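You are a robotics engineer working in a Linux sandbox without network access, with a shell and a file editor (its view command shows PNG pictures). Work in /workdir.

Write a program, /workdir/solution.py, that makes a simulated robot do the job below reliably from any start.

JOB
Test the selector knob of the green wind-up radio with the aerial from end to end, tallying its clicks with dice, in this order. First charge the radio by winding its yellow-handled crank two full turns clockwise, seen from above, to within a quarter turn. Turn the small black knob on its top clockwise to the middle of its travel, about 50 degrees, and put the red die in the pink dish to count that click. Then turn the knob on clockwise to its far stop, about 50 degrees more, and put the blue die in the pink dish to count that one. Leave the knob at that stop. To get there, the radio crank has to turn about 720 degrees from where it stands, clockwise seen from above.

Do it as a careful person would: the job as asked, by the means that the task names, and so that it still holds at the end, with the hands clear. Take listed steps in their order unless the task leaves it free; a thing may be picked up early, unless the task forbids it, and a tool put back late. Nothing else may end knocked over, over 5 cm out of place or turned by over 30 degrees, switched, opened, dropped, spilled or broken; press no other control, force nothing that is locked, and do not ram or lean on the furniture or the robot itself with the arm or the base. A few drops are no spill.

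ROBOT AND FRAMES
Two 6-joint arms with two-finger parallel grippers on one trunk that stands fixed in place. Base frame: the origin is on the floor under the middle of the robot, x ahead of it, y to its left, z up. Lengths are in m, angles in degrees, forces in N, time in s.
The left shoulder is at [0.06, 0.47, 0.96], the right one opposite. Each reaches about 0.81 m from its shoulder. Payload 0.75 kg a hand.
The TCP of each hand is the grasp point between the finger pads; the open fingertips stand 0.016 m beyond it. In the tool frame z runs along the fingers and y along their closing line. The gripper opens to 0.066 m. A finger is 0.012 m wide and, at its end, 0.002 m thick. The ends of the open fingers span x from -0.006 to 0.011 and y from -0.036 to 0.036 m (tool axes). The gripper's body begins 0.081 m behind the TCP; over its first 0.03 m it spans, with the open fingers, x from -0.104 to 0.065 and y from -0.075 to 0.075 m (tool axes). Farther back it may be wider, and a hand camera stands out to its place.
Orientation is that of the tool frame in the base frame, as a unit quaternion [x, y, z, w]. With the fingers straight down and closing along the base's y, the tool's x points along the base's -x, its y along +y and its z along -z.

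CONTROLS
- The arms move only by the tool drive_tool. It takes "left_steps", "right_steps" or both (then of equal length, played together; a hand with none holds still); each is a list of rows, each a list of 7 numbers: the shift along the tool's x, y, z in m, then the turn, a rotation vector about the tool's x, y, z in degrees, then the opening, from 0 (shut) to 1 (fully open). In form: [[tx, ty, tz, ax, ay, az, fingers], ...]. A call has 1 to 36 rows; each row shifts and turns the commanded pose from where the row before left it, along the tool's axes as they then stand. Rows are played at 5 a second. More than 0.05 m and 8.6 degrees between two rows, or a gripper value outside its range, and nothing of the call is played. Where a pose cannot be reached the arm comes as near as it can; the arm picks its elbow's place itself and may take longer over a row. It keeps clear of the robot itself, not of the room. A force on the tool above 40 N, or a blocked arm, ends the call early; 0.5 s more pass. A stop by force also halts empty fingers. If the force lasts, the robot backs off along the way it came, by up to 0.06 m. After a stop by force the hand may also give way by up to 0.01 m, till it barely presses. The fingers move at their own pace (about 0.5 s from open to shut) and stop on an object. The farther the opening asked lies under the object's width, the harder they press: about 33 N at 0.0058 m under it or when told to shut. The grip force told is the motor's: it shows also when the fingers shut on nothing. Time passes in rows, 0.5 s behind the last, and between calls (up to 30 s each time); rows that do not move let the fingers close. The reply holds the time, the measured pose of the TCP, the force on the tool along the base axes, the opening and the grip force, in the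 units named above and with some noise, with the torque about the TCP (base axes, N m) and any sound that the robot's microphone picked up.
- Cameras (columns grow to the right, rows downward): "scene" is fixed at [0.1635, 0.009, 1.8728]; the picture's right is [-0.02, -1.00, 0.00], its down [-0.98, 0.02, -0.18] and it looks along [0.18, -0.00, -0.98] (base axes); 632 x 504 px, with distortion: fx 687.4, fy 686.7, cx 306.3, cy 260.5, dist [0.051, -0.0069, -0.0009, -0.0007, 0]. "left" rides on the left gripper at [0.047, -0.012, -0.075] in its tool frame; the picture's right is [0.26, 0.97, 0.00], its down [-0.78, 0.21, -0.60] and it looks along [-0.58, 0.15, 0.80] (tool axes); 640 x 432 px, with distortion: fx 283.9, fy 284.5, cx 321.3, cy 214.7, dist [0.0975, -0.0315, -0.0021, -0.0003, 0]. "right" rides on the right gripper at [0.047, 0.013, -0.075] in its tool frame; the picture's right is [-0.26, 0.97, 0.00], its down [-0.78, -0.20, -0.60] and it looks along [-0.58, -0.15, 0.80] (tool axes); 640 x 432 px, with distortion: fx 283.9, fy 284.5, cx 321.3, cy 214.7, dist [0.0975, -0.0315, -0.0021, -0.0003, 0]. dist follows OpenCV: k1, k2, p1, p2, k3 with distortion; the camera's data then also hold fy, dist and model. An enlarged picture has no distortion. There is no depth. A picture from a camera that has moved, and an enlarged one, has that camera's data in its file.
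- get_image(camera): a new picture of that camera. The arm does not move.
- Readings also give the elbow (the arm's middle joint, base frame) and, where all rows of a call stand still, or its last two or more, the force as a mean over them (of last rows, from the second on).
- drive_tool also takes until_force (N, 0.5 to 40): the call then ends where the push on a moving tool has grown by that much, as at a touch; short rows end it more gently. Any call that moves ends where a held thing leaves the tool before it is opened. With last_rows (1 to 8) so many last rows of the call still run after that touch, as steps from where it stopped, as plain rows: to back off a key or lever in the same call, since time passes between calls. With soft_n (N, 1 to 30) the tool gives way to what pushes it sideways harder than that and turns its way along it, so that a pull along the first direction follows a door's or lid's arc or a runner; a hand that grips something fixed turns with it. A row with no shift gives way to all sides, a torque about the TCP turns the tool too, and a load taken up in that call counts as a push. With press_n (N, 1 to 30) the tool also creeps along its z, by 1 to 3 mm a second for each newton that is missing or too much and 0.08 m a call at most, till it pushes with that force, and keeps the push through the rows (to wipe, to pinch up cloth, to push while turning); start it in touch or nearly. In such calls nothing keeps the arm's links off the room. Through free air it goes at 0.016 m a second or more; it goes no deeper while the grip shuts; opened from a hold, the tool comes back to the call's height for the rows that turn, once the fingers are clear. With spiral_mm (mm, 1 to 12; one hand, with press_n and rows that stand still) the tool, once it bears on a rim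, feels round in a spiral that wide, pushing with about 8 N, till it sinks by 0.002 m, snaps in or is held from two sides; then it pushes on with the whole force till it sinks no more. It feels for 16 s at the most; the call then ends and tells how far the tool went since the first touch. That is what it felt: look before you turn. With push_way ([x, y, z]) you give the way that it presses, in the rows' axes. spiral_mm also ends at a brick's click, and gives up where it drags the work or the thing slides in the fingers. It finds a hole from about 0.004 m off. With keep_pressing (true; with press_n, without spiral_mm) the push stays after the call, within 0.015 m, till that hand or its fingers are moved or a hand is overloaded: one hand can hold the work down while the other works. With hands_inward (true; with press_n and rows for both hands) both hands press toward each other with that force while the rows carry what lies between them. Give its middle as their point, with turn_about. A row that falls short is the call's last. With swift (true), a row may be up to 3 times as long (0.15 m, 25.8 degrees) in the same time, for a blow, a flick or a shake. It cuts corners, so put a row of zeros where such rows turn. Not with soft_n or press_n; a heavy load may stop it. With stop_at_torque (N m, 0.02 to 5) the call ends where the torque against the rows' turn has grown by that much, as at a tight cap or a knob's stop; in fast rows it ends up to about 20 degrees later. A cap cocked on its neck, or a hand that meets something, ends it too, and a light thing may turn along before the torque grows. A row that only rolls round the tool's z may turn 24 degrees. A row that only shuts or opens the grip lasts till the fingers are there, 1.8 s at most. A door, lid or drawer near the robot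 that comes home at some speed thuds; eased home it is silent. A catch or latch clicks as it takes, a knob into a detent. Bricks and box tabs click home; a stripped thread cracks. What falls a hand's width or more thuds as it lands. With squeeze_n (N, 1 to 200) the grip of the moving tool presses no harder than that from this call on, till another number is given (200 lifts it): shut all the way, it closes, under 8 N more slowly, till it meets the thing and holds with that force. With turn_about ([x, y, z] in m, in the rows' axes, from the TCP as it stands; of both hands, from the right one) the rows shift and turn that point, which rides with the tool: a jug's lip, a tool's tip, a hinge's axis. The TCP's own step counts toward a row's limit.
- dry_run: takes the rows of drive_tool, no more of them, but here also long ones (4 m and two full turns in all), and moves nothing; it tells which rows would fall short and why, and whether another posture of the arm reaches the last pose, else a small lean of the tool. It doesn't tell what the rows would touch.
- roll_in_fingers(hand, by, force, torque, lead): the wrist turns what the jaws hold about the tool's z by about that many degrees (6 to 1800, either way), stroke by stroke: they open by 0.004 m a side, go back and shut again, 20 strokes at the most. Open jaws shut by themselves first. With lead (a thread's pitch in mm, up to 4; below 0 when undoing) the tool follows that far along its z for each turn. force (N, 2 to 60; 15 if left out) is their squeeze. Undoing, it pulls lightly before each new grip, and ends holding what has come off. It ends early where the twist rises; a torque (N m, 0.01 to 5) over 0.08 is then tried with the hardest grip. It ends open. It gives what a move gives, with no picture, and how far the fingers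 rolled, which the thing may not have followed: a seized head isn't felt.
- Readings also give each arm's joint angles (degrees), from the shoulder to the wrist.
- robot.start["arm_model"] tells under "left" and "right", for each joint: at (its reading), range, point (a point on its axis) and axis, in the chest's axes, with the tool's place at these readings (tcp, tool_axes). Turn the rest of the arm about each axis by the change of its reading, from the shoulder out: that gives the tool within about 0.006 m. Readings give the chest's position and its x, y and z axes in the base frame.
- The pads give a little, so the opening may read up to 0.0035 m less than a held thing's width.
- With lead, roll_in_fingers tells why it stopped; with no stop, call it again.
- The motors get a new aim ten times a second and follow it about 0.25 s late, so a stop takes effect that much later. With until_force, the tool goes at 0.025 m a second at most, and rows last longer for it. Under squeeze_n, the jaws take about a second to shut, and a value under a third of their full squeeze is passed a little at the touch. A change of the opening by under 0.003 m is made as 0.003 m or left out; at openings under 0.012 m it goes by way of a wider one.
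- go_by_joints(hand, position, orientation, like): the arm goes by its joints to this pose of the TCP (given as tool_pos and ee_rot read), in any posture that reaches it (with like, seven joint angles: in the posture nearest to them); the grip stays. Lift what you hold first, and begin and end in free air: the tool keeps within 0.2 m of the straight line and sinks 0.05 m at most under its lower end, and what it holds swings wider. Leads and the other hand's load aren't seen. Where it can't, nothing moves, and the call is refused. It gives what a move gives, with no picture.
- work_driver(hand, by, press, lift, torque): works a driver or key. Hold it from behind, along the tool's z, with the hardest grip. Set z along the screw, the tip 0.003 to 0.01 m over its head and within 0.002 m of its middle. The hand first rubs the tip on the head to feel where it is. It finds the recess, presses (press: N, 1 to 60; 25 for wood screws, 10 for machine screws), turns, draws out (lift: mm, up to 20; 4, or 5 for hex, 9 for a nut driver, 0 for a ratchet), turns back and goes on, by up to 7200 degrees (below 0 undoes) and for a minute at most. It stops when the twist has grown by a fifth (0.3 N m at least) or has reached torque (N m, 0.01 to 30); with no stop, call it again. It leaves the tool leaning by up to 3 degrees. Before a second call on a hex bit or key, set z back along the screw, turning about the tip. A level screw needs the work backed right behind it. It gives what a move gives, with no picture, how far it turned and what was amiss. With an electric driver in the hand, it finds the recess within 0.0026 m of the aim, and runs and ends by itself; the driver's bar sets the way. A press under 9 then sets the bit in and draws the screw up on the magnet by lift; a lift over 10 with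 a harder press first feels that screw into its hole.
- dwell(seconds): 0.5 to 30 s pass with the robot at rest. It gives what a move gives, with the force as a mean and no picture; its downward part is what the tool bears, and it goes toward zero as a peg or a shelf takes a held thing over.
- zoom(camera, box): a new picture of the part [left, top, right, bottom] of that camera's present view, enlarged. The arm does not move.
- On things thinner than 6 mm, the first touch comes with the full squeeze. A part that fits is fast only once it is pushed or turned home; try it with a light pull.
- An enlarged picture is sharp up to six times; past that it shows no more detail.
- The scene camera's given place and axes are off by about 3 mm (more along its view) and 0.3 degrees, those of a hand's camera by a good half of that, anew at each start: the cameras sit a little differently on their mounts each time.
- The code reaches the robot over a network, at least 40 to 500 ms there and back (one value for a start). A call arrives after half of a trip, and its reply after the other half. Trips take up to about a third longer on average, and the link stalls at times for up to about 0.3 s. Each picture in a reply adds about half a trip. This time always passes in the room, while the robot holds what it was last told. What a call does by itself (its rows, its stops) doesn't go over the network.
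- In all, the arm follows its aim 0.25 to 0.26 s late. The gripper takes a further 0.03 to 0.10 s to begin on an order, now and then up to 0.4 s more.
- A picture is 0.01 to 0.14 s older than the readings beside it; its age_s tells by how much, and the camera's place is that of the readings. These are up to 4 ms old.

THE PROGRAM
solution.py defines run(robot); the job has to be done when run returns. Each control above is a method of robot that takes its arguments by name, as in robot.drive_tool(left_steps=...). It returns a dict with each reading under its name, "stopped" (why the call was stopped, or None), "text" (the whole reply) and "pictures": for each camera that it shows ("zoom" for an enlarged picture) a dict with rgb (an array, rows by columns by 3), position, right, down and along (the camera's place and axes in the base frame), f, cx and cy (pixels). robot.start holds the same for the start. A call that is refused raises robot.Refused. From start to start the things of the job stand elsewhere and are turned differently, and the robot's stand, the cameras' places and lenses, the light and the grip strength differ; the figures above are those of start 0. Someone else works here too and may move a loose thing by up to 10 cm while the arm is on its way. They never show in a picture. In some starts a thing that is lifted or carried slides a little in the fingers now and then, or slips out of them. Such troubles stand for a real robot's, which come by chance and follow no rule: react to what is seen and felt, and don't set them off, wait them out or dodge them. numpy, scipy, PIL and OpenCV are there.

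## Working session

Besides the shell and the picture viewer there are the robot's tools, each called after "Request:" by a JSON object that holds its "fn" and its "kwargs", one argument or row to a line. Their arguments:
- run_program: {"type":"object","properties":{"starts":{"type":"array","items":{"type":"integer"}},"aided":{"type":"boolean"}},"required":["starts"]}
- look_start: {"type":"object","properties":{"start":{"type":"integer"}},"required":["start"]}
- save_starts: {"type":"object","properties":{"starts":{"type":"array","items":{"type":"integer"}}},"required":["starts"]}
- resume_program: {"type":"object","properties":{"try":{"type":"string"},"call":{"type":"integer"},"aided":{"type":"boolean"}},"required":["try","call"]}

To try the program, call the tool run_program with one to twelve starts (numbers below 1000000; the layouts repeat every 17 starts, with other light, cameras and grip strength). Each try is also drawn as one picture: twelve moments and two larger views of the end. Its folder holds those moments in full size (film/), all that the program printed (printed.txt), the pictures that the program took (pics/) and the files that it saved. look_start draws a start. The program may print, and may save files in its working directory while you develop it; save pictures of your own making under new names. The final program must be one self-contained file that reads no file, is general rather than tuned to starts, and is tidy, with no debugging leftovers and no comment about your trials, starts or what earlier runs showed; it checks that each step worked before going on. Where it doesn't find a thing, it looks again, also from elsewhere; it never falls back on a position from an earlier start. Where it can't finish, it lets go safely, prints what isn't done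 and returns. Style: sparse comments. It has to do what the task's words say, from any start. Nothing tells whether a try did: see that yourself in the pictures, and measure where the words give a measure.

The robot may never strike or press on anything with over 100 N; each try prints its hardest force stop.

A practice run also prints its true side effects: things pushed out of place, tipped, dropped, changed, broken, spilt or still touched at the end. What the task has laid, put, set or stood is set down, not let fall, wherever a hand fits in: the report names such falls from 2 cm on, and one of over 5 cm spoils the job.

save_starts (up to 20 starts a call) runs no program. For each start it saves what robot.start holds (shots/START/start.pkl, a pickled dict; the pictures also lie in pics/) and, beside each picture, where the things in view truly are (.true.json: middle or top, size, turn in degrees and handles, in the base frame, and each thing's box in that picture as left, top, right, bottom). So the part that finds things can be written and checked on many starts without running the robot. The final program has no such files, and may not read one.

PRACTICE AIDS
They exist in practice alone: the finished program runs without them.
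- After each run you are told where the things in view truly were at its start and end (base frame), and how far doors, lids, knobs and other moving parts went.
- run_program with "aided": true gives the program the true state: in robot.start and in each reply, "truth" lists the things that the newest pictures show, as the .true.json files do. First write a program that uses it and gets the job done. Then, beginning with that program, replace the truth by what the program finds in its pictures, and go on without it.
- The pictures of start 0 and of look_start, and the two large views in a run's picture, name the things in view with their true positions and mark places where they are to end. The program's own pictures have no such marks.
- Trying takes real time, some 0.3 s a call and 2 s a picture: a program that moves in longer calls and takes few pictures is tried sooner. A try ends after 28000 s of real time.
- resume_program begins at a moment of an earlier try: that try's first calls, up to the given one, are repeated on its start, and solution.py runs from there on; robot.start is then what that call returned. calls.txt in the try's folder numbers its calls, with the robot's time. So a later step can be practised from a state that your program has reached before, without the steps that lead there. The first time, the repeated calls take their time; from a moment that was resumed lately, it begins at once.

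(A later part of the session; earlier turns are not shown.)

```bash
cd /workdir && cat src/a_head.py src/b_shapes.py src/c_fit.py
```

```text
"""Wind the radio, turn its knob through both clicks and count each click with a die in the dish."""
import itertools
from collections import namedtuple
from contextlib import suppress

import cv2
import numpy as np
from scipy.ndimage import gaussian_filter1d
from scipy.spatial.transform import Rotation

UP = np.array([0.0, 0.0, 1.0])

# Sizes in m. Places on the radio are in its own frame: x to the back, y to the knob's end, z from the table.
TABLE = 0.75
BODY = np.array([0.110, 0.170, 0.070])
PIVOT = np.array([0.0, -0.030, 0.070])
CRANK = 0.035
HANDLE_RADIUS, HANDLE_FOOT, HANDLE_TOP = 0.008, 0.088, 0.114
KNOB = np.array([-0.012, 0.052, 0.070])
DISC_RADIUS, DISC_TOP = 0.011, 0.0045
BLADE = np.array([0.022, 0.008, 0.020])
AERIAL = np.array([0.045, 0.075, 0.200])
KNOB_OFF, CLICK = 50.0, 50.0
DIE = 0.018
DISH = np.array([0.100, 0.100, 0.030])
DISH_FLOOR = 0.004
FINGERTIP, MAX_OPENING = 0.016, 0.066


class Failure(Exception):
    """A step that cannot be finished."""


def turn(vector):
    """Rotation matrix of a rotation vector in degrees."""
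    return cv2.Rodrigues(np.radians(np.asarray(vector, float)))[0]


def turn_of(matrix):
    return Rotation.from_matrix(matrix).as_rotvec(degrees=True)


def yaw(degrees):
    return turn([0, 0, degrees])


def heading(vector):
    return float(np.degrees(np.arctan2(vector[1], vector[0])))


def wrap(degrees, period=360.0):
    return (degrees + period / 2) % period - period / 2


def tool_axes(azimuth, pitch, lean=0.0):
    """Fingers down, closing across the azimuth, their tips pitched along it and leant to its left."""
    return yaw(azimuth) @ turn([lean, 0, 0]) @ turn([0, -pitch, 0]) @ np.diag([-1.0, 1.0, -1.0])


# ---------------------------------------------------------------- shapes

Part = namedtuple("Part", "points colour hidden_by samples")


def rounded_box(size, radius):
    steps = np.radians([0, 30, 60, 90])
    octant = np.unique(np.round([[np.cos(a) * np.cos(b), np.sin(a) * np.cos(b), np.sin(b)]
                                 for a in steps for b in steps], 9), axis=0)
    half = np.asarray(size) / 2
    corner = half - radius + radius * octant
    return np.vstack([corner * signs for signs in itertools.product((-1, 1), repeat=3)]) + UP * half[2]


def prism(width, radius, foot, top):
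    """An upright square with rounded corners; a cylinder if the radius is half the width."""
    a = np.radians(np.arange(6, 360, 12))
    ring = np.c_[np.cos(a), np.sin(a)]
    ring = radius * ring + np.sign(ring) * (width / 2 - radius)
    return np.vstack([np.c_[ring, np.full(a.size, z)] for z in (foot, top)])


def lattice(*axes):
    return np.array(list(itertools.product(*axes)), float)


BODY_SHAPE = rounded_box(BODY - 0.003 * UP, 0.012) + 0.003 * UP
HANDLE_SHAPE = prism(2 * HANDLE_RADIUS, HANDLE_RADIUS, HANDLE_FOOT, HANDLE_TOP)
DISC_SHAPE = prism(2 * DISC_RADIUS, DISC_RADIUS, 0.0, DISC_TOP)
BLADE_SHAPE = rounded_box(BLADE, 0.0025)
POINTER_SHAPE = lattice((0.0025, 0.011), (-0.001, 0.001), (BLADE[2], BLADE[2] + 0.0003))
DIE_SHAPE = rounded_box([DIE] * 3, 0.002)
DISH_SHAPE = prism(DISH[0], 0.008, 0.0, DISH[2])


def foot_of(thing):
    return np.array([thing["x"], thing["y"], thing["z"]])


def on(thing, points):
    """Points of a thing's own frame in the base frame."""
    return np.asarray(points) @ yaw(thing["yaw"]).T + foot_of(thing)


def thing_at(foot, **angles):
    return dict(zip("xyz", map(float, foot)), **angles)


def crank_end(angle):
    """The handle's axis, at table level in the radio's frame."""
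    return (PIVOT + yaw(angle)[:, 0] * CRANK) * [1, 1, 0]


def radio_parts(radio):
    knob = yaw(radio["knob"]).T
    return {"body": Part(on(radio, BODY_SHAPE), "green", ["handle", "blade"], 100),
            "handle": Part(on(radio, HANDLE_SHAPE + crank_end(radio["crank"])), "yellow", [], 40),
            "disc": Part(on(radio, DISC_SHAPE + KNOB), "black", ["blade", "handle"], 30),
            "blade": Part(on(radio, BLADE_SHAPE @ knob + KNOB), "black", ["disc", "pointer", "handle"], 40),
            "pointer": Part(on(radio, POINTER_SHAPE @ knob + KNOB), "white", ["handle"], 14)}


def die_parts(die):
    return {"die": Part(on(die, DIE_SHAPE), die["colour"], [], 60)}


def dish_parts(dish):
    return {"dish": Part(on(dish, DISH_SHAPE), "pink", [], 100)}


def finger_section(z, opening, side):
    """Corners of a finger's cross-section, in the tool frame."""
    back = FINGERTIP - z
    across = np.array([0.094 * back, 0.002 + 0.45 * back])
    return lattice((-0.0025 - 0.355 * back, 0.0074 + 0.195 * back), side * (opening / 2 + across), (z,))


# ---------------------------------------------------------------- pictures

HUES = {"green": (125, 32, 0.3), "yellow": (50, 14, 0.5), "red": (3, 14, 0.38), "blue": (220, 24, 0.23),
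        "pink": (333, 15, 0.35)}
MIXES = {"green": (-0.5, 1, -0.5), "yellow": (1, 0, -1), "red": (1, -0.3, -0.7), "blue": (-1, 0, 1),
         "pink": (0.67, -1, 0.33), "black": (0, -1, 0), "white": (0.5, 0, 0.5)}


def white_balance(rgb):
    """Gains that give the picture's pale parts, mostly the table, one standard tint."""
    pixels = rgb[::4, ::4].reshape(-1, 3)
    top = pixels.max(1)
    pale = pixels[(top > 100) & (top < 250) & (pixels.min(1) > 0.7 * top)]
    if len(pale) < 500:
        return np.ones(3, np.float32)
    gains = np.float32([1, 0.97, 0.92]) / np.median(pale, axis=0)
    return gains / gains[1]


class View:
    """A picture without distortion or colour cast, with its camera."""

    def __init__(self, picture, gains=None):
        self.position = np.array(picture["position"], float)
        self.axes = np.array([picture[k] for k in ("right", "down", "along")], float)
        self.focal = np.array([picture["f"], picture.get("fy", picture["f"])], float)
        self.centre = np.array([picture["cx"], picture["cy"]], float)
        rgb = np.ascontiguousarray(picture["rgb"])
        if "dist" in picture:
            matrix = np.vstack([np.c_[np.diag(self.focal), self.centre], [0, 0, 1]])
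            rgb = cv2.undistort(rgb, matrix, np.array(picture["dist"], float))
        self.valid = cv2.erode((rgb.max(2) > 0).astype(np.uint8), np.ones((5, 5), np.uint8),
                               borderValue=0) > 0
        rgb = cv2.GaussianBlur(rgb.astype(np.float32), (0, 0), 0.7)
        self.gains = white_balance(rgb) if gains is None else gains
        self.rgb = rgb * self.gains
        self.size = np.array(rgb.shape[1::-1])
        self.screens = []
        self.layers = {}

    def depth(self, points):
        return (points - self.position) @ self.axes[2]

    def project(self, points):
        local = (points - self.position) @ self.axes.T
        return local[..., :2] / np.maximum(local[..., 2:], 0.005) * self.focal + self.centre

    def on_level(self, pixel, z):
        ray = np.append((np.asarray(pixel) - self.centre) / self.focal, 1.0) @ self.axes
        return self.position + ray * (z - self.position[2]) / min(ray[2], -1e-3)

    def sample(self, image, pixels):
        """Values under these pixels, and which of them lie in the picture."""
        inside = ((pixels >= 0) & (pixels <= self.size - 1)).all(-1)
        u, v = np.moveaxis(np.rint(np.clip(pixels, 0, self.size - 1)).astype(int), -1, 0)
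        return image[v, u], inside & self.valid[v, u]

    def strength(self, colour):
        """A picture that is bright on things of that colour and linear across their edges."""
        if colour not in self.layers:
            self.layers[colour] = self.rgb @ np.array(MIXES[colour], np.float32)
        return self.layers[colour]

    def mask(self, colour):
        hue, saturation, value = cv2.split(cv2.cvtColor(self.rgb / 255, cv2.COLOR_RGB2HSV))
        middle, width, least = HUES[colour]
        return (np.abs(wrap(hue - middle)) < width) & (saturation > least) & (value > 0.1) & self.valid


def outline(pixels):
    """Vertex numbers, edge vectors and outward normals of the convex hull."""
    order = cv2.convexHull(pixels.astype(np.float32), returnPoints=False)[:, 0]
    edges = pixels[np.roll(order, -1)] - pixels[order]
    normals = np.c_[edges[:, 1], -edges[:, 0]] / (np.linalg.norm(edges, axis=1)[:, None] + 1e-9)
    return order, edges, normals


def covered(pixels, hull_pixels, margin):
    order, _, normals = outline(hull_pixels)
    return (pixels @ normals.T - (hull_pixels[order] * normals).sum(1)).max(1) < margin


def find_edges(view, parts, pixels, name, reach):
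    """Look across a part's predicted outline for its true edge."""
    points, colour, hidden_by, count = parts[name]
    order, edges, normals = outline(pixels[name])
    ends = np.cumsum(np.linalg.norm(edges, axis=1))
    along = (np.arange(count) + 0.5) * ends[-1] / count
    k = np.searchsorted(ends, along)
    share = 1 - (ends[k] - along) / np.diff(ends, prepend=0)[k]
    weights = np.zeros((count, len(points)))
    weights[np.arange(count), order[k]] = 1 - share
    weights[np.arange(count), np.roll(order, -1)[k]] = share
    spots, normals = weights @ pixels[name], normals[k]
    scale = view.focal[0] / max(view.depth(points.mean(0)), 0.03)
    span = int(np.clip(reach * scale, 3, 90)) + 2
    keep = view.sample(view.valid, spots + 3 * normals)[1] & view.sample(view.valid, spots - 3 * normals)[1]
    for other in hidden_by:
        keep &= ~covered(spots, pixels[other], 0.0003 * scale)
    for screen in view.screens:
        keep &= ~covered(spots, screen, 0.002 * scale)
    steps = np.arange(-span, span + 1)
    grid = spots[:, None] + steps[:, None] * normals[:, None]
    image = view.strength(colour)
    tangents = np.c_[-normals[:, 1], normals[:, 0]][:, None]
    profile = np.mean([cv2.remap(image, (grid + s * tangents).astype(np.float32), None, cv2.INTER_LINEAR,
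                                 borderMode=cv2.BORDER_REPLICATE) for s in (-1.5, 0, 1.5)], axis=0)
    drop = -gaussian_filter1d(profile, 1.0, axis=1, order=1) * view.sample(view.valid, grid)[1]
    score = (drop * np.exp(-0.5 * (steps / span) ** 2))[:, 2:-2]
    best = score.argmax(1) + 2
    before, peak, after = (drop[np.arange(count), best + s] for s in (-1, 0, 1))
    shift = np.clip((after - before) / (2 * np.maximum(2 * peak - before - after, 1e-6)), -0.5, 0.5)
    found = keep & (peak > 2.0) & (peak >= before) & (peak >= after)
    target = spots + (steps[best] + shift)[:, None] * normals
    return weights[found], normals[found], target[found], scale, keep.sum()


def fit(view, build, guess, spread, reaches):
    """Fit a model's outlines to a picture.

    build(state) gives convex parts; the values named in spread are free, with that prior deviation.
    Returns the state and, for each part, the share of its visible outline that lies on an edge.
    """
    names = list(spread)

    def state_at(x):
        return {**guess, **{n: guess[n] + v * spread[n] for n, v in zip(names, x)}}

    def shown(x):
        parts = build(state_at(x))
        return parts, {name: view.project(part.points) for name, part in parts.items()}

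    def misses(x):
        pixels = shown(x)[1]
        return {name: ((weights @ pixels[name] - target) * normals).sum(1) / scale
                for name, (weights, normals, target, scale, _) in edges.items()}

    def stacked(x):
        return np.concatenate(list(misses(x).values()))

    x = np.zeros(len(names))
    for reach in reaches:
        parts, pixels = shown(x)
        edges = {name: find_edges(view, parts, pixels, name, reach) for name in parts if parts[name].samples}
        grain = np.concatenate([np.full(len(e[0]), max(0.0003, 0.5 / e[3])) for e in edges.values()])
        miss = stacked(x)
        slope = np.array([(stacked(x + 0.01 * e) - miss) / 0.01 for e in np.eye(len(x))]).T
        step = np.zeros(len(x))
        for soft in np.geomspace(reach, reach / 8, 6):
            weight = 1 / (1 + ((miss + slope @ step) / np.maximum(soft, grain)) ** 2) / (3 * grain) ** 2
            normal = slope.T @ (slope * weight[:, None]) + np.eye(len(x))
            step = np.linalg.solve(normal, -slope.T @ (weight * miss) - x)
        x = x + step
    support = {name: (np.abs(miss) < max(0.0008, 1.2 / edges[name][3])).sum()
               / max(edges[name][4], 0.3 * parts[name].samples) for name, miss in misses(x).items()}
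    return state_at(x), support
```

```bash
cd /workdir && cat src/d_find.py src/e_arm.py
```

```text
# ---------------------------------------------------------------- finding things

def silhouette(view, points):
    pixels = view.project(points)
    return pixels[outline(pixels)[0]].astype(np.float32)


def blobs(view, colour, shape, height):
    """Patches of a colour, each with the foot of a thing that would show there and its size relative to it."""
    scale = view.focal[0] / max(view.position[2] - TABLE, 0.1)
    gap = int(0.004 * scale) | 1
    mask = cv2.morphologyEx(view.mask(colour).astype(np.uint8), cv2.MORPH_CLOSE, np.ones((gap, gap), np.uint8))
    for contour in cv2.findContours(mask, cv2.RETR_LIST, cv2.CHAIN_APPROX_SIMPLE)[0]:
        moments = cv2.moments(cv2.convexHull(contour))
        if moments["m00"] < 12:
            continue
        middle = np.array([moments["m10"], moments["m01"]]) / moments["m00"]
        foot = view.on_level(middle, TABLE + height) - height * UP
        if 0.15 < foot[0] < 0.8 and abs(foot[1]) < 0.6:
            yield foot, moments["m00"] / cv2.contourArea(silhouette(view, shape + foot))


def share(view, mask, points):
    """For each row of points, the share of those in the picture that lie on the mask."""
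    values, seen = view.sample(mask, view.project(points))
    return (values & seen).sum(-1) / np.maximum(seen.sum(-1), 0.5 * seen.shape[-1])


def radio_guesses(view):
    """Poses of the radio round each yellow patch that could be its handle, the likeliest first."""
    green = view.mask("green")
    top = lattice(np.linspace(-0.045, 0.045, 5), np.linspace(-0.075, 0.075, 7), (BODY[2] - 0.003,))
    dark = view.rgb[..., 1]
    guesses = []
    for foot, size in blobs(view, "yellow", HANDLE_SHAPE, (HANDLE_FOOT + HANDLE_TOP) / 2):
        if not 0.25 < size < 2.0:
            continue
        radios = [thing_at(foot - yaw(a) @ crank_end(c), yaw=a, crank=c, knob=KNOB_OFF)
                  for a in range(-180, 180, 6) for c in range(-180, 180, 15)]
        tops = np.array([on(radio, top) for radio in radios])
        knobs = np.array([on(radio, KNOB + 0.008 * UP) for radio in radios])
        level = np.median(view.sample(dark, view.project(tops))[0], axis=1)
        knob = 1 - view.sample(dark, view.project(knobs))[0] / np.maximum(level, 1)
        scores = share(view, green, tops) + 0.6 * np.clip(knob, 0, 0.6)
        guesses.append((scores.max(), radios[scores.argmax()]))
    return [radio for score, radio in sorted(guesses, key=lambda g: -g[0]) if score > 0.8][:3]


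def crank_angle(view, radio):
    angles = np.arange(-180, 180, 4)
    core = prism(HANDLE_RADIUS, HANDLE_RADIUS / 2, HANDLE_FOOT + 0.004, HANDLE_TOP - 0.002)
    scores = share(view, view.mask("yellow"), np.array([on(radio, core + crank_end(a)) for a in angles]))
    return heading(sum(s ** 3 * yaw(a)[:, 0] for a, s in zip(angles, scores))) if scores.max() > 0.4 else None


def knob_angle(view, radio):
    """The way of the white pointer on the black blade."""
    angles = np.arange(KNOB_OFF - 2 * CLICK - 20, KNOB_OFF + 21, 2)
    line = lattice(np.linspace(0.004, 0.009, 6), (0,), (BLADE[2],))
    beside = lattice(np.linspace(-0.008, 0.008, 7), (-0.0026, 0.0026), (BLADE[2] - 0.0005,))

    def brightness(points):
        pixels = view.project(np.array([on(radio, points @ yaw(a).T + KNOB) for a in angles]))
        return view.sample(view.rgb[..., 1], pixels)[0].mean(1)

    return float(angles[(brightness(line) - 1.5 * brightness(beside)).argmax()])


def best_fit(view, build, guess, name, angles, spread, reaches):
    """Fit from several starting angles and keep the best supported result."""
    results = [fit(view, build, {**guess, name: a}, spread, reaches) for a in angles]
    return max(results, key=lambda result: sum(result[1].values()))


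def find_radio(eye):
    spread = dict(x=0.01, y=0.01, z=eye.level_spread, yaw=5, crank=8)
    for guess in radio_guesses(eye.whole):
        view = eye.closeup(on(guess, 0.06 * UP), 0.14)
        radio, support = fit(view, radio_parts, guess, spread, (0.012, 0.008, 0.005, 0.003))
        radio["knob"] = knob_angle(view, radio)
        radio, support = fit(view, radio_parts, radio, dict(spread, knob=8), (0.002, 0.0015))
        if support["body"] > 0.4 and support["handle"] > 0.5 and support["disc"] + support["blade"] > 0.7:
            return radio
    return None


def find_dish(eye):
    spread = dict(x=0.01, y=0.01, z=eye.level_spread, yaw=20)
    patches = [p for p in blobs(eye.whole, "pink", DISH_SHAPE, DISH[2] / 2) if 0.4 < p[1] < 1.5]
    for foot, _ in sorted(patches, key=lambda p: abs(p[1] - 1))[:3]:
        view = eye.closeup(foot + DISH[2] / 2 * UP, 0.11)
        dish, support = best_fit(view, dish_parts, thing_at(foot), "yaw", (0, 30, 60), spread,
                                 (0.02, 0.012, 0.006, 0.003, 0.002))
        if support["dish"] > 0.55:
            return dish
    return None


def looks_like_die(view, die):
    """A patch of the colour that bears pale numerals and ends at the outline."""
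    hull = silhouette(view, on(die, DIE_SHAPE))

    def region(factor):
        corners = np.rint(hull.mean(0) + (hull - hull.mean(0)) * factor).astype(np.int32)
        return cv2.fillConvexPoly(np.zeros(view.valid.shape, np.uint8), corners, 1) > 0

    mask = view.mask(die["colour"])
    inner, ring = region(0.9), region(1.6) & ~region(1.2)
    return inner.any() and ring.any() and 0.35 < mask[inner].mean() < 0.97 and mask[ring].mean() < 0.15


def die_patches(view, colour):
    """Feet of the patches that are about a die's size, the best match first."""
    patches = [p for p in blobs(view, colour, DIE_SHAPE, DIE / 2) if 0.2 < p[1] < 1.9]
    return [foot for foot, size in sorted(patches, key=lambda p: abs(np.log(p[1] / 0.85)))]


def fit_die(eye, foot, colour):
    """The die at about this place and its support, which is 0 if none is there."""
    view = eye.closeup(foot + DIE / 2 * UP, 0.04)
    die, support = best_fit(view, die_parts, thing_at(foot, colour=colour), "yaw", (0, 30, 60),
                            dict(x=0.005, y=0.005, z=eye.level_spread, yaw=20), (0.005, 0.003, 0.002, 0.0015))
    return die, support["die"] * (support["die"] > 0.6 and looks_like_die(view, die))


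def find_die(eye, colour):
    best, most = None, 0
    for foot in die_patches(eye.whole, colour)[:7]:
        die, support = fit_die(eye, foot, colour)
        if support > most:
            best, most = die, support
        if most > 0.85:
            break
    return best


FINDERS = {"radio": find_radio, "dish": find_dish,
           "red": lambda eye: find_die(eye, "red"), "blue": lambda eye: find_die(eye, "blue")}


def find_clutter(view, known):
    """Points over those parts of the table where other coloured things show."""
    places = lattice(np.arange(0.2, 0.8, 0.012), np.arange(-0.45, 0.45, 0.012), (TABLE + 0.025,))
    pixels = view.project(places)
    colours, seen = view.sample(view.rgb, pixels)
    tints = colours / (colours.sum(1, keepdims=True) + 15)
    taken = seen & (np.linalg.norm(tints - np.median(tints[seen], axis=0), axis=1) > 0.1)
    for points in known:
        taken &= ~covered(pixels, view.project(points), 6)
    return np.vstack([places[taken], places[taken] + 0.022 * UP])


class Eye:
    """A camera that gives views in the base frame."""

    level_spread = 0.002

    def __init__(self, robot, camera):
        self.robot, self.camera, self.whole = robot, camera, None

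    def framed(self, picture, gains=None):
        return View(picture, gains)

    def picture(self):
        return self.robot.get_image(camera=self.camera)["pictures"][self.camera]

    def view(self):
        self.whole = self.framed(self.picture())
        return self.whole

    def closeup(self, point, radius):
        """An enlarged view round a point; the camera has not moved since the last view."""
        whole = self.whole
        half = np.clip(whole.focal[0] * radius / max(whole.depth(point), 0.03) / whole.size[0], 1 / 12, 0.49)
        half = half * whole.size
        middle = np.clip(whole.project(point), half, whole.size - half)
        box = [int(v) for v in (*(middle - half), *(middle + half))]
        return self.framed(self.robot.zoom(camera=self.camera, box=box)["pictures"]["zoom"], whole.gains)

# ---------------------------------------------------------------- arms

# Degrees by which each joint's command has to lead it, moving down and up its range.
LEAD = np.array([[-0.2, -2.0, -0.8, -0.2, -0.25, -0.2], [0.2, -0.15, 0.15, 0.2, 0.25, 0.2]])
# N m for each further degree of lead.
STIFFNESS = np.array([2.5, 3.7, 3.7, 1.0, 1.0, 0.45])
# Degrees by which the joints' readings may be off.
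OFFSET_SPREAD = np.array([2.0, 1.6, 2.0, 4.0, 4.0, 4.0])
CRUISE = TABLE + 0.27
TUCK_RADIUS, TUCK_HEIGHT, PARK_AZIMUTH = 0.35, TABLE + 0.32, 42.0


def line(start, end, step=0.025):
    """Poses from after start up to end, a row apart."""
    shift, swing = end[0] - start[0], turn_of(end[1] @ start[1].T)
    count = int(max(np.linalg.norm(shift) / step, np.linalg.norm(swing) / 6)) + 1
    return [(start[0] + shift * t, turn(swing * t) @ start[1]) for t in np.arange(1, count + 1) / count]


def path(*poses, step=0.025):
    return [pose for start, end in zip(poses, poses[1:]) for pose in line(start, end, step)]


def backed(pose, distance):
    return pose[0] - distance * pose[1][:, 2], pose[1]


def raised(pose, height):
    return pose[0] + height * UP, pose[1]


def at_cruise(pose):
    return backed(pose, max(CRUISE - pose[0][2], 0) / max(-pose[1][2, 2], 0.5))


class Arm(Eye):
    """An arm and its camera. Poses are the readings, corrected by joint offsets which that camera measures."""

    level_spread = 0.006

    def __init__(self, robot, side):
        super().__init__(robot, side)
        model, chest = robot.start["arm_model"][side], np.array(robot.start["chest position"])
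        self.side = side
        self.live = [i for i, (low, high) in enumerate(model["range"]) if high > low]
        self.zero, self.joint_axes = np.array(model["at"])[self.live], np.array(model["axis"])[self.live]
        self.joint_points = np.array(model["point"])[self.live] + chest
        self.home = chest + model["tcp"], Rotation.from_matrix(np.array(model["tool_axes"]).T).as_matrix()
        self.shoulder, elbow, wrist = self.joint_points[[1, 2, 4]]
        self.span = np.linalg.norm(elbow - self.shoulder) + np.linalg.norm(wrist - elbow)
        self.hand_length = np.linalg.norm(self.home[0] - wrist)
        self.offsets, self.calibrated, self.mounts = np.zeros(6), False, []
        self.opening, self.held = 1.0, None
        self.read(robot.start)
        self.lose_aim()

    def forward(self, joints):
        """The tool's pose at these joint angles, and its Jacobian per radian."""
        axes, origin, spins, points = np.eye(3), np.zeros(3), [], []
        for axis, point, angle in zip(self.joint_axes, self.joint_points, joints - self.zero):
            spins.append(axes @ axis)
            points.append(axes @ point + origin)
            step = turn(axis * angle)
            origin, axes = origin + axes @ (point - step @ point), axes @ step
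        position = axes @ self.home[0] + origin
        return position, axes @ self.home[1], np.hstack([np.cross(spins, position - points), spins]).T

    def solve(self, position, axes, joints):
        for _ in range(40):
            now, now_axes, jacobian = self.forward(joints)
            miss = np.append(position - now, cv2.Rodrigues(axes @ now_axes.T)[0])
            if np.abs(miss).max() < 3e-5:
                break
            step = np.linalg.solve(jacobian.T @ jacobian + 1e-5 * np.eye(6), jacobian.T @ miss)
            joints = joints + np.degrees(step) / max(1, np.abs(step).max() / 0.2)
        if np.abs(miss).max() > 0.003:
            raise Failure(f"a pose is out of the {self.side} arm's reach")
        return joints

    def read(self, reply):
        self.reading = (np.array(reply[f"{self.side}_tool_pos"]),
                        Rotation.from_quat(reply[f"{self.side}_ee_rot"]).as_matrix())
        self.joints = self.solve(*self.reading, np.array(reply[f"{self.side}_joint angles"])[self.live])
        self.width, self.force = reply[f"{self.side}_gripper_width"], reply[f"{self.side}_contact_force"]

    def lose_aim(self):
        """The commanded pose is only roughly known until the arm is parked again."""
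        self.lead, self.aim, self.aim_known = LEAD.copy(), self.joints + LEAD.mean(0), False
        self.bias = np.zeros(6)

    @property
    def pose(self):
        return self.forward(self.joints + self.offsets)[:2]

    def azimuth_to(self, point):
        return heading(point - self.shoulder)

    # Moving

    def play(self, rows, **options):
        for first in range(0, len(rows), 36):
            steps = [[*map(float, row), self.opening] for row in rows[first:first + 36]]
            reply = self.robot.drive_tool(**{f"{self.side}_steps": steps}, **options)
            self.read(reply)
            if reply["stopped"]:
                self.lose_aim()
                raise Failure(f"the {self.side} arm was {reply['stopped']}")

    def command(self, aims):
        rows, last = [], self.forward(self.aim)[:2]
        for aim in aims:
            for pose in line(last, self.forward(aim)[:2], 0.045):
                rows.append(np.append(last[1].T @ (pose[0] - last[0]), turn_of(last[1].T @ pose[1])))
                last = pose
        self.aim = aims[-1]
        self.play(rows + [np.zeros(6)])

    def lead_for(self, force, joints):
        return self.forward(joints)[2][:3].T @ force / STIFFNESS

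    def follow(self, poses, forces=None):
        """Pass through these poses. Each joint's command leads it by its friction and by the force to exert."""
        joints = anchor = self.joints
        way, lead, aims = np.zeros(6), self.aim - self.joints - self.bias, []
        for pose, force in zip(poses, itertools.repeat(np.zeros(3)) if forces is None else forces):
            joints = self.solve(*pose, joints + self.offsets) - self.offsets
            moved = np.abs(joints - anchor) > 0.07
            way, anchor = np.where(moved, np.sign(joints - anchor), way), np.where(moved, joints, anchor)
            lead = np.select([way < 0, way > 0], self.lead, lead)
            if not aims:
                aims.append(0.3 * self.aim + 0.7 * (self.joints + lead + self.bias))
            self.bias = self.lead_for(force, joints)
            aims.append(joints + lead + self.bias)
        self.command(aims)
        if forces is None:
            measured = np.clip(self.aim - self.joints, self.lead - 0.8, self.lead + 0.8)
            self.lead = np.clip(np.where([way < 0, way > 0], measured, self.lead), LEAD - 1.3, LEAD + 1.3)

    def exert(self, force):
        """Change the push on what the hand touches, without moving."""
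        lead = np.clip(self.aim - self.bias - self.joints, self.lead.min(0), self.lead.max(0))
        self.bias = self.lead_for(force, self.joints)
        self.command(np.linspace(self.aim, self.joints + lead + self.bias, 4)[1:])

    def relax(self):
        self.exert(np.zeros(3))

    def move(self, *poses, step=0.025):
        self.follow(path(self.pose, *poses, step=step))

    def off(self, pose):
        position, axes = self.pose
        return max(np.linalg.norm(pose[0] - position), 0.0006 * np.linalg.norm(turn_of(pose[1] @ axes.T)))

    def settle(self, pose, tolerance=0.0012, tries=4):
        for _ in range(tries):
            if self.off(pose) < tolerance:
                break
            self.move(pose, step=0.008)
        if self.off(pose) > tolerance + 0.006:
            raise Failure(f"the {self.side} hand does not get to its place")

    def tucked(self, azimuth):
        position = (self.shoulder + TUCK_RADIUS * yaw(azimuth)[:, 0]) * [1, 1, 0] + TUCK_HEIGHT * UP
        return position, tool_axes(azimuth, 0)

    def swing(self, azimuth):
        """Poses that back out along the fingers, draw the arm in and turn it to that azimuth."""
        high = at_cruise(self.pose)
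        now = self.azimuth_to(high[0])
        return [high] + [self.tucked(a) for a in np.linspace(now, azimuth, int(abs(azimuth - now) / 15) + 2)]

    def travel(self, pose):
        high = at_cruise(pose)
        way = self.swing(self.azimuth_to(high[0]))
        self.move(*(way if len(way) > 4 else way[:1]), high)
        self.move(pose)

    def park(self):
        azimuth = PARK_AZIMUTH if self.side == "left" else -PARK_AZIMUTH
        position, axes = self.tucked(azimuth)
        if np.linalg.norm(position - self.pose[0]) > 0.06:
            self.move(*self.swing(azimuth))
        if not self.aim_known:
            like = np.zeros(7)
            like[self.live] = self.solve(position, axes, self.joints)
            self.read(self.robot.go_by_joints(hand=self.side, position=position.tolist(), like=like.tolist(),
                                              orientation=Rotation.from_matrix(axes).as_quat().tolist()))
            self.aim, self.aim_known = like[self.live], True
        self.lead = LEAD.copy()

    def open(self, width):
        self.opening, self.held = min(width / MAX_OPENING, 1.0), None
        self.play([np.zeros(6)] * 2)

    def grip(self, force, least, most, what):
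        self.opening = 0.0
        self.play([np.zeros(6)] * 4, squeeze_n=force)
        if not least < self.width < most:
            raise Failure(f"the fingers did not close on {what}")

    # Seeing

    def in_base(self, points):
        position, axes = self.pose
        return points @ axes.T + position

    @property
    def mount(self):
        return np.median(self.mounts, axis=0) if self.mounts else np.zeros(3)

    def framed(self, picture, gains=None):
        view = View(picture, gains)
        view.position = self.in_base((view.position - self.reading[0]) @ self.reading[1] + self.mount)
        view.axes = view.axes @ self.reading[1] @ self.pose[1].T
        screens = [np.vstack([finger_section(z, self.width, side) for z in (FINGERTIP, -0.045)]) for side in (-1, 1)]
        screens += [] if self.held is None else [self.held]
        view.screens = [view.project(self.in_base(points)) for points in screens]
        return view

    def view(self):
        picture = self.picture()
        if len(self.mounts) < 5 and self.opening > 0.35:
            self.check_mount(self.framed(picture))
        self.whole = self.framed(picture)
        return self.whole

    def check_mount(self, view):
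        """The fingertips in the picture tell how the camera sits on the hand."""
        mount = self.mount
        position, axes = self.pose

        def fingers(state):
            parts = {}
            for side in (-1, 1):
                tip, root = ((finger_section(z, self.width, side) + mount - foot_of(state)) @ axes.T + position
                             for z in (FINGERTIP, -0.014))
                parts[side] = Part(np.vstack([tip, root]), "black", [("root", side)], 70)
                parts["root", side] = Part(root, "black", [], 0)
            return parts

        view.screens = []
        state, support = fit(view, fingers, thing_at(mount), dict(x=0.002, y=0.002, z=0.002),
                             (0.005, 0.003, 0.002, 0.001))
        if min(support.values()) > 0.7:
            self.mounts.append(foot_of(state))

    def align(self, view, build, thing, spread, reaches, trust, nudge=(0, 0, 0, 0, 0, 0)):
        """Fit a thing and the joint offsets to a view. Returns the thing, its support and the offsets."""
        position, axes = self.pose

        def offsets(state):
            return self.offsets + [state[joint] for joint in range(6)]

        def seen(state):
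            true_position, true_axes, _ = self.forward(self.joints + offsets(state))
            return {name: part._replace(points=(part.points - true_position) @ true_axes @ axes.T + position)
                    for name, part in build(state).items()}

        state, support = fit(view, seen, {**thing, **dict(enumerate(nudge))},
                             {**spread, **dict(enumerate(OFFSET_SPREAD / trust))}, reaches)
        return {key: state[key] for key in thing}, support, offsets(state)
```

```bash
cd /workdir && cat src/f_plan.py
```

```text
# ---------------------------------------------------------------- planning

# The gripper's rail, wrist, outrigger and camera as boxes in the tool frame.
HAND_BOXES = np.array([[[-0.032, -0.076, -0.112], [0.032, 0.076, -0.080]],
                       [[-0.035, -0.030, -0.230], [0.035, 0.030, -0.080]],
                       [[-0.112, -0.028, -0.150], [0.000, 0.028, -0.090]],
                       [[0.025, -0.030, -0.100], [0.066, 0.030, -0.068]]])
HAND_CORNERS = np.vstack([lattice(*box.T) for box in HAND_BOXES])
TRUNK_EDGE = lattice((0.125, 0.150, 0.175), np.arange(-0.5, 0.5, 0.015), (0.835,))
PAD = np.array([0.002, 0.0, FINGERTIP - 0.0035])
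CAMERA, SIGHT = np.array([0.047, 0.0, -0.075]), np.array([-0.28, 0.0, 0.96])
TOE = np.array([0.0074, 0.0, FINGERTIP])
HOLD_OPENING, CRANK_OPENING, KNOB_OPENING, RELEASE_OPENING = 0.056, 0.034, 0.026, 0.027
CARRY = DISH[2] + 0.013

Obstacles = namedtuple("Obstacles", "known clutter")


def square_ring(width, length, z, step=0.006):
    xs, ys = (np.linspace(-size / 2, size / 2, int(size / step) + 2) for size in (width, length))
    return np.vstack([lattice(xs, ys[[0, -1]], (z,)), lattice(xs[[0, -1]], ys, (z,))])


def radio_points(radio, touching=None):
    """Points on the radio, without the part that is to be touched."""
    rings = ((0, 0.03), (0, 0.045), (0, 0.06), (0.016, BODY[2]), (0.045, BODY[2]), (0.075, BODY[2]))
    points = [square_ring(*BODY[:2] - inset, z, 0.008) for inset, z in (rings[:2] if touching == "top" else rings)]
    points.append(lattice(AERIAL[:1], AERIAL[1:2], np.arange(BODY[2], AERIAL[2] + 0.005, 0.005)))
    if touching != "handle":
        points.append(HANDLE_SHAPE[::3] + crank_end(radio["crank"]))
    if touching != "knob":
        points.append(BLADE_SHAPE[::4] @ yaw(radio["knob"]).T + KNOB)
        points.append(DISC_SHAPE[30::2] + KNOB)
    points = np.vstack(points)
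    if touching == "knob":
        points = points[(points[:, 2] > BODY[2]) | (np.linalg.norm((points - KNOB)[:, :2], axis=1) > 0.035)]
    return on(radio, points)


def dish_points(dish):
    return on(dish, np.vstack([square_ring(DISH[0] - inset, DISH[1] - inset, z)
                               for inset, z in ((0, DISH[2] / 2), (0, DISH[2]), (0.008, DISH[2]))]))


def die_points(die):
    return on(die, np.vstack([square_ring(DIE, DIE, z) for z in (DIE / 2, DIE)]))


def hand_points(pose, opening):
    boxes = [lattice(*(np.linspace(low, high, int((high - low) / 0.02) + 2) for low, high in box.T))
             for box in HAND_BOXES]
    fingers = [finger_section(z, opening, side) for z in np.linspace(-0.04, FINGERTIP, 8) for side in (-1, 1)]
    return np.vstack(boxes + fingers) @ pose[1].T + pose[0]


def clearance(pose, opening, points):
    """About how far the hand stays from these points."""
    local = (points - pose[0]) @ pose[1]
    local = local[np.abs(local[:, 1]) < 0.11].T
    x, y, z = np.abs(local[0]), np.abs(local[1]) - opening / 2, local[2]
    back = np.clip(FINGERTIP - z, 0, 0.055)
    gaps = [np.max([0.93 * (x - 0.007 - 0.4 * back), 0.9 * (y - 0.002 - 0.45 * back), -y,
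                    z - FINGERTIP, -0.085 - z], axis=0)]
    gaps += [np.maximum(low[:, None] - local, local - high[:, None]).max(0) for low, high in HAND_BOXES]
    return np.min(gaps, initial=0.034)


def wrist_bend(arm, pose):
    """The angle between forearm and fingers; the wrist swings wildly where it is small."""
    way = backed(pose, arm.hand_length)[0] - arm.shoulder
    droop = np.degrees(np.arccos(min(np.linalg.norm(way) / arm.span, 1)) - np.arctan2(way[2], np.hypot(*way[:2])))
    forearm = (yaw(heading(way)) @ turn([0, droop, 0]))[:, 0]
    return np.degrees(np.arccos(np.clip(forearm @ pose[1][:, 2], -1, 1)))


def strain(arm, poses, opening, obstacles, wanted=0.015):
    """A cost for poses that stretch the arm, wind its wrist or come near things; infinite if they can't be."""
    reach = max(np.linalg.norm(backed(pose, arm.hand_length)[0] - arm.shoulder) for pose in poses)
    roll = max(abs(wrap(heading(pose[1][:, 1]) - 90 - arm.azimuth_to(pose[0]))) for pose in poses)
    if reach > arm.span - 0.012 or roll > 130:
        return np.inf
    gap = min((HAND_CORNERS @ axes[2]).min() + position[2] - TABLE - 0.008 for position, axes in poses)
    gap = min(gap, *(clearance(pose, opening, obstacles.known) for pose in poses))
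    if gap < 0.001:
        return np.inf
    clutter = np.clip(1 - min(clearance(pose, opening, obstacles.clutter) for pose in poses) / 0.02, 0, 1.3)
    bend = min(wrist_bend(arm, pose) for pose in poses)
    return ((max(reach - arm.span + 0.06, 0) / 0.025) ** 2 + (roll / 90) ** 2 + (max(22 - bend, 0) / 10) ** 2
            + 10 * max(1 - gap / wanted, 0) ** 2 + 4 * clutter ** 2)


def ranked(plans):
    """The feasible ones of (cost, ...) tuples, the cheapest first."""
    return sorted((plan for plan in plans if np.isfinite(plan[0])), key=lambda plan: plan[0])


def cheapest(plans, what):
    plans = ranked(plans)
    if not plans:
        raise Failure(f"there is no clear way to {what}")
    return plans[0][1:]


def least_cost(plans):
    return min((plan[0] for plan in plans), default=np.inf)


def holding(point, axes):
    """The pose that has this point between the fingertips."""
    return point - axes @ PAD, axes


def looking_at(point, axes, distance):
    """The pose whose camera sees this point from that far, clear of the fingers."""
    return point - axes @ (CAMERA + distance * SIGHT), axes


def way_in(pose):
    return [backed(pose, distance) for distance in (0, 0.015, 0.035, 0.06, 0.09, 0.13, 0.18)]


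def pressing(radio, spot, azimuth, pitch):
    axes = tool_axes(radio["yaw"] + azimuth, pitch)
    return on(radio, spot) - axes @ TOE, axes


def hold_plans(arm, radio, obstacles):
    """Ways to press both fingertips on the flat of the radio's top, astride the knob."""
    for x, y, pitch, swing in itertools.product((-0.016, -0.01), (0.044, 0.052, 0.058), (43, 50, 57),
                                                (-25, -15, -5, 5)):
        spot = np.array([x, y, BODY[2]])
        azimuth = arm.azimuth_to(on(radio, spot)) + swing - radio["yaw"]
        tips = spot + np.outer((-0.5, 0.5), yaw(azimuth)[:, 1]) * HOLD_OPENING
        margin = (BODY[:2] / 2 - np.abs(tips[:, :2])).min()
        if margin > 0.011:
            pose = pressing(radio, spot, azimuth, pitch)
            cost = strain(arm, [pose] + way_in(raised(pose, 0.012)), HOLD_OPENING, obstacles)
            yield cost + 3 * max(1 - (margin - 0.011) / 0.008, 0) ** 2 + (swing / 40) ** 2 + 30 * y, spot, azimuth, pitch


def at_handle(radio, angle, azimuth, pitch):
    axes = tool_axes(azimuth, pitch)
    return holding(on(radio, crank_end(angle) + 0.104 * UP) + 0.003 * axes[:, 2], axes)


def stroke_plans(arm, radio, angle, sweep, obstacles, coming_from=None):
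    """Ways to carry the handle round by that sweep while the hand turns with it."""
    for pitch, swing in itertools.product((20, 28, 36, 44), range(0, 91, 10)):
        azimuth = arm.azimuth_to(on(radio, PIVOT)) + swing
        poses = [at_handle(radio, angle - a, azimuth - a, pitch) for a in np.linspace(0, sweep, 4)]
        poses += way_in(poses[0])[2:] if coming_from is None else line(coming_from, poses[0])[3::4]
        yield strain(arm, poses, 0.03, obstacles, 0.022) + (pitch / 40) ** 2, azimuth, pitch


def at_knob(radio, angle, pitch, lean):
    return holding(on(radio, KNOB + 0.0135 * UP), tool_axes(radio["yaw"] + angle, pitch, lean))


def knob_plans(arm, radio, end, obstacles):
    for pitch, lean in itertools.product(range(0, 51, 10), range(-24, 25, 6)):
        poses = [at_knob(radio, angle, pitch, lean) for angle in np.linspace(radio["knob"], end, 5)]
        poses += way_in(poses[0])[2:] + way_in(poses[-1])[2:]
        yield strain(arm, poses, KNOB_OPENING, obstacles) + (lean / 16) ** 2 + ((pitch - 15) / 30) ** 2, arm, pitch, lean


def at_die(die, azimuth, pitch):
    """The pose on the pair of faces that lies nearest to that azimuth."""
    return holding(on(die, DIE / 2 * UP), tool_axes(azimuth + wrap(die["yaw"] - azimuth, 90), pitch))


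def pick_plans(arm, die, obstacles):
    for side, pitch, opening in itertools.product(range(4), range(0, 41, 8), (0.04, 0.03)):
        azimuth = die["yaw"] + 90 * side
        pose = at_die(die, azimuth, pitch)
        cost = strain(arm, way_in(pose) + [raised(pose, CARRY)], opening, obstacles, 0.012)
        yield cost + ((pitch - 16) / 30) ** 2 + 40 * (0.04 - opening), arm, azimuth, pitch, opening


def in_dish(dish, spot, azimuth, pitch):
    return holding(on(dish, spot + (DISH_FLOOR + DIE / 2) * UP), tool_axes(azimuth, pitch))


def place_plans(arm, dish, held_pitch, obstacles, taken):
    """Ways to set a die, taken at that pitch, on a free spot of the dish's floor."""
    for spot in lattice((-0.02, 0, 0.02), (-0.02, 0, 0.02), (0,)):
        room = min((np.linalg.norm((on(dish, spot) - foot_of(die))[:2]) for die in taken), default=np.inf)
        if room < 0.027:
            continue
        # The first die leaves the middle free for the second.
        liking = 3 * max(1 - (room - 0.027) / 0.015, 0) + (0 if taken else 1.5 - 50 * np.linalg.norm(spot))
        for swing, tilt in itertools.product((-40, -20, 0, 20, 40), (0, 10, 20)):
            azimuth = arm.azimuth_to(foot_of(dish)) + swing
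            pose = in_dish(dish, spot, azimuth, held_pitch + tilt)
            poses = [pose, raised(pose, 0.02), raised(pose, CARRY), backed(raised(pose, CARRY), 0.06)]
            cost = strain(arm, poses, RELEASE_OPENING, obstacles, 0.012)
            yield cost + liking + (tilt / 10) ** 2 + (swing / 60) ** 2, spot, azimuth, held_pitch + tilt


def carry_plans(arm, start, end, obstacles):
    """Low ways from one pose to another, straight or bent round what stands between."""
    for dx, dy in itertools.product((0, -0.05, -0.1, -0.15), (0, -0.06, 0.06)):
        middle = (start[0] + end[0]) / 2 + (dx, dy, 0), turn(turn_of(end[1] @ start[1].T) / 2) @ start[1]
        poses = path(start, middle, end, step=0.015)
        load = min(np.linalg.norm(obstacles.known - pose[0] - pose[1] @ PAD, axis=1).min() for pose in poses)
        cost = strain(arm, poses, DIE, obstacles, 0.02) + 10 * max(1 - load / 0.025, 0) ** 2
        yield cost + 8 * np.hypot(dx, dy), middle
```

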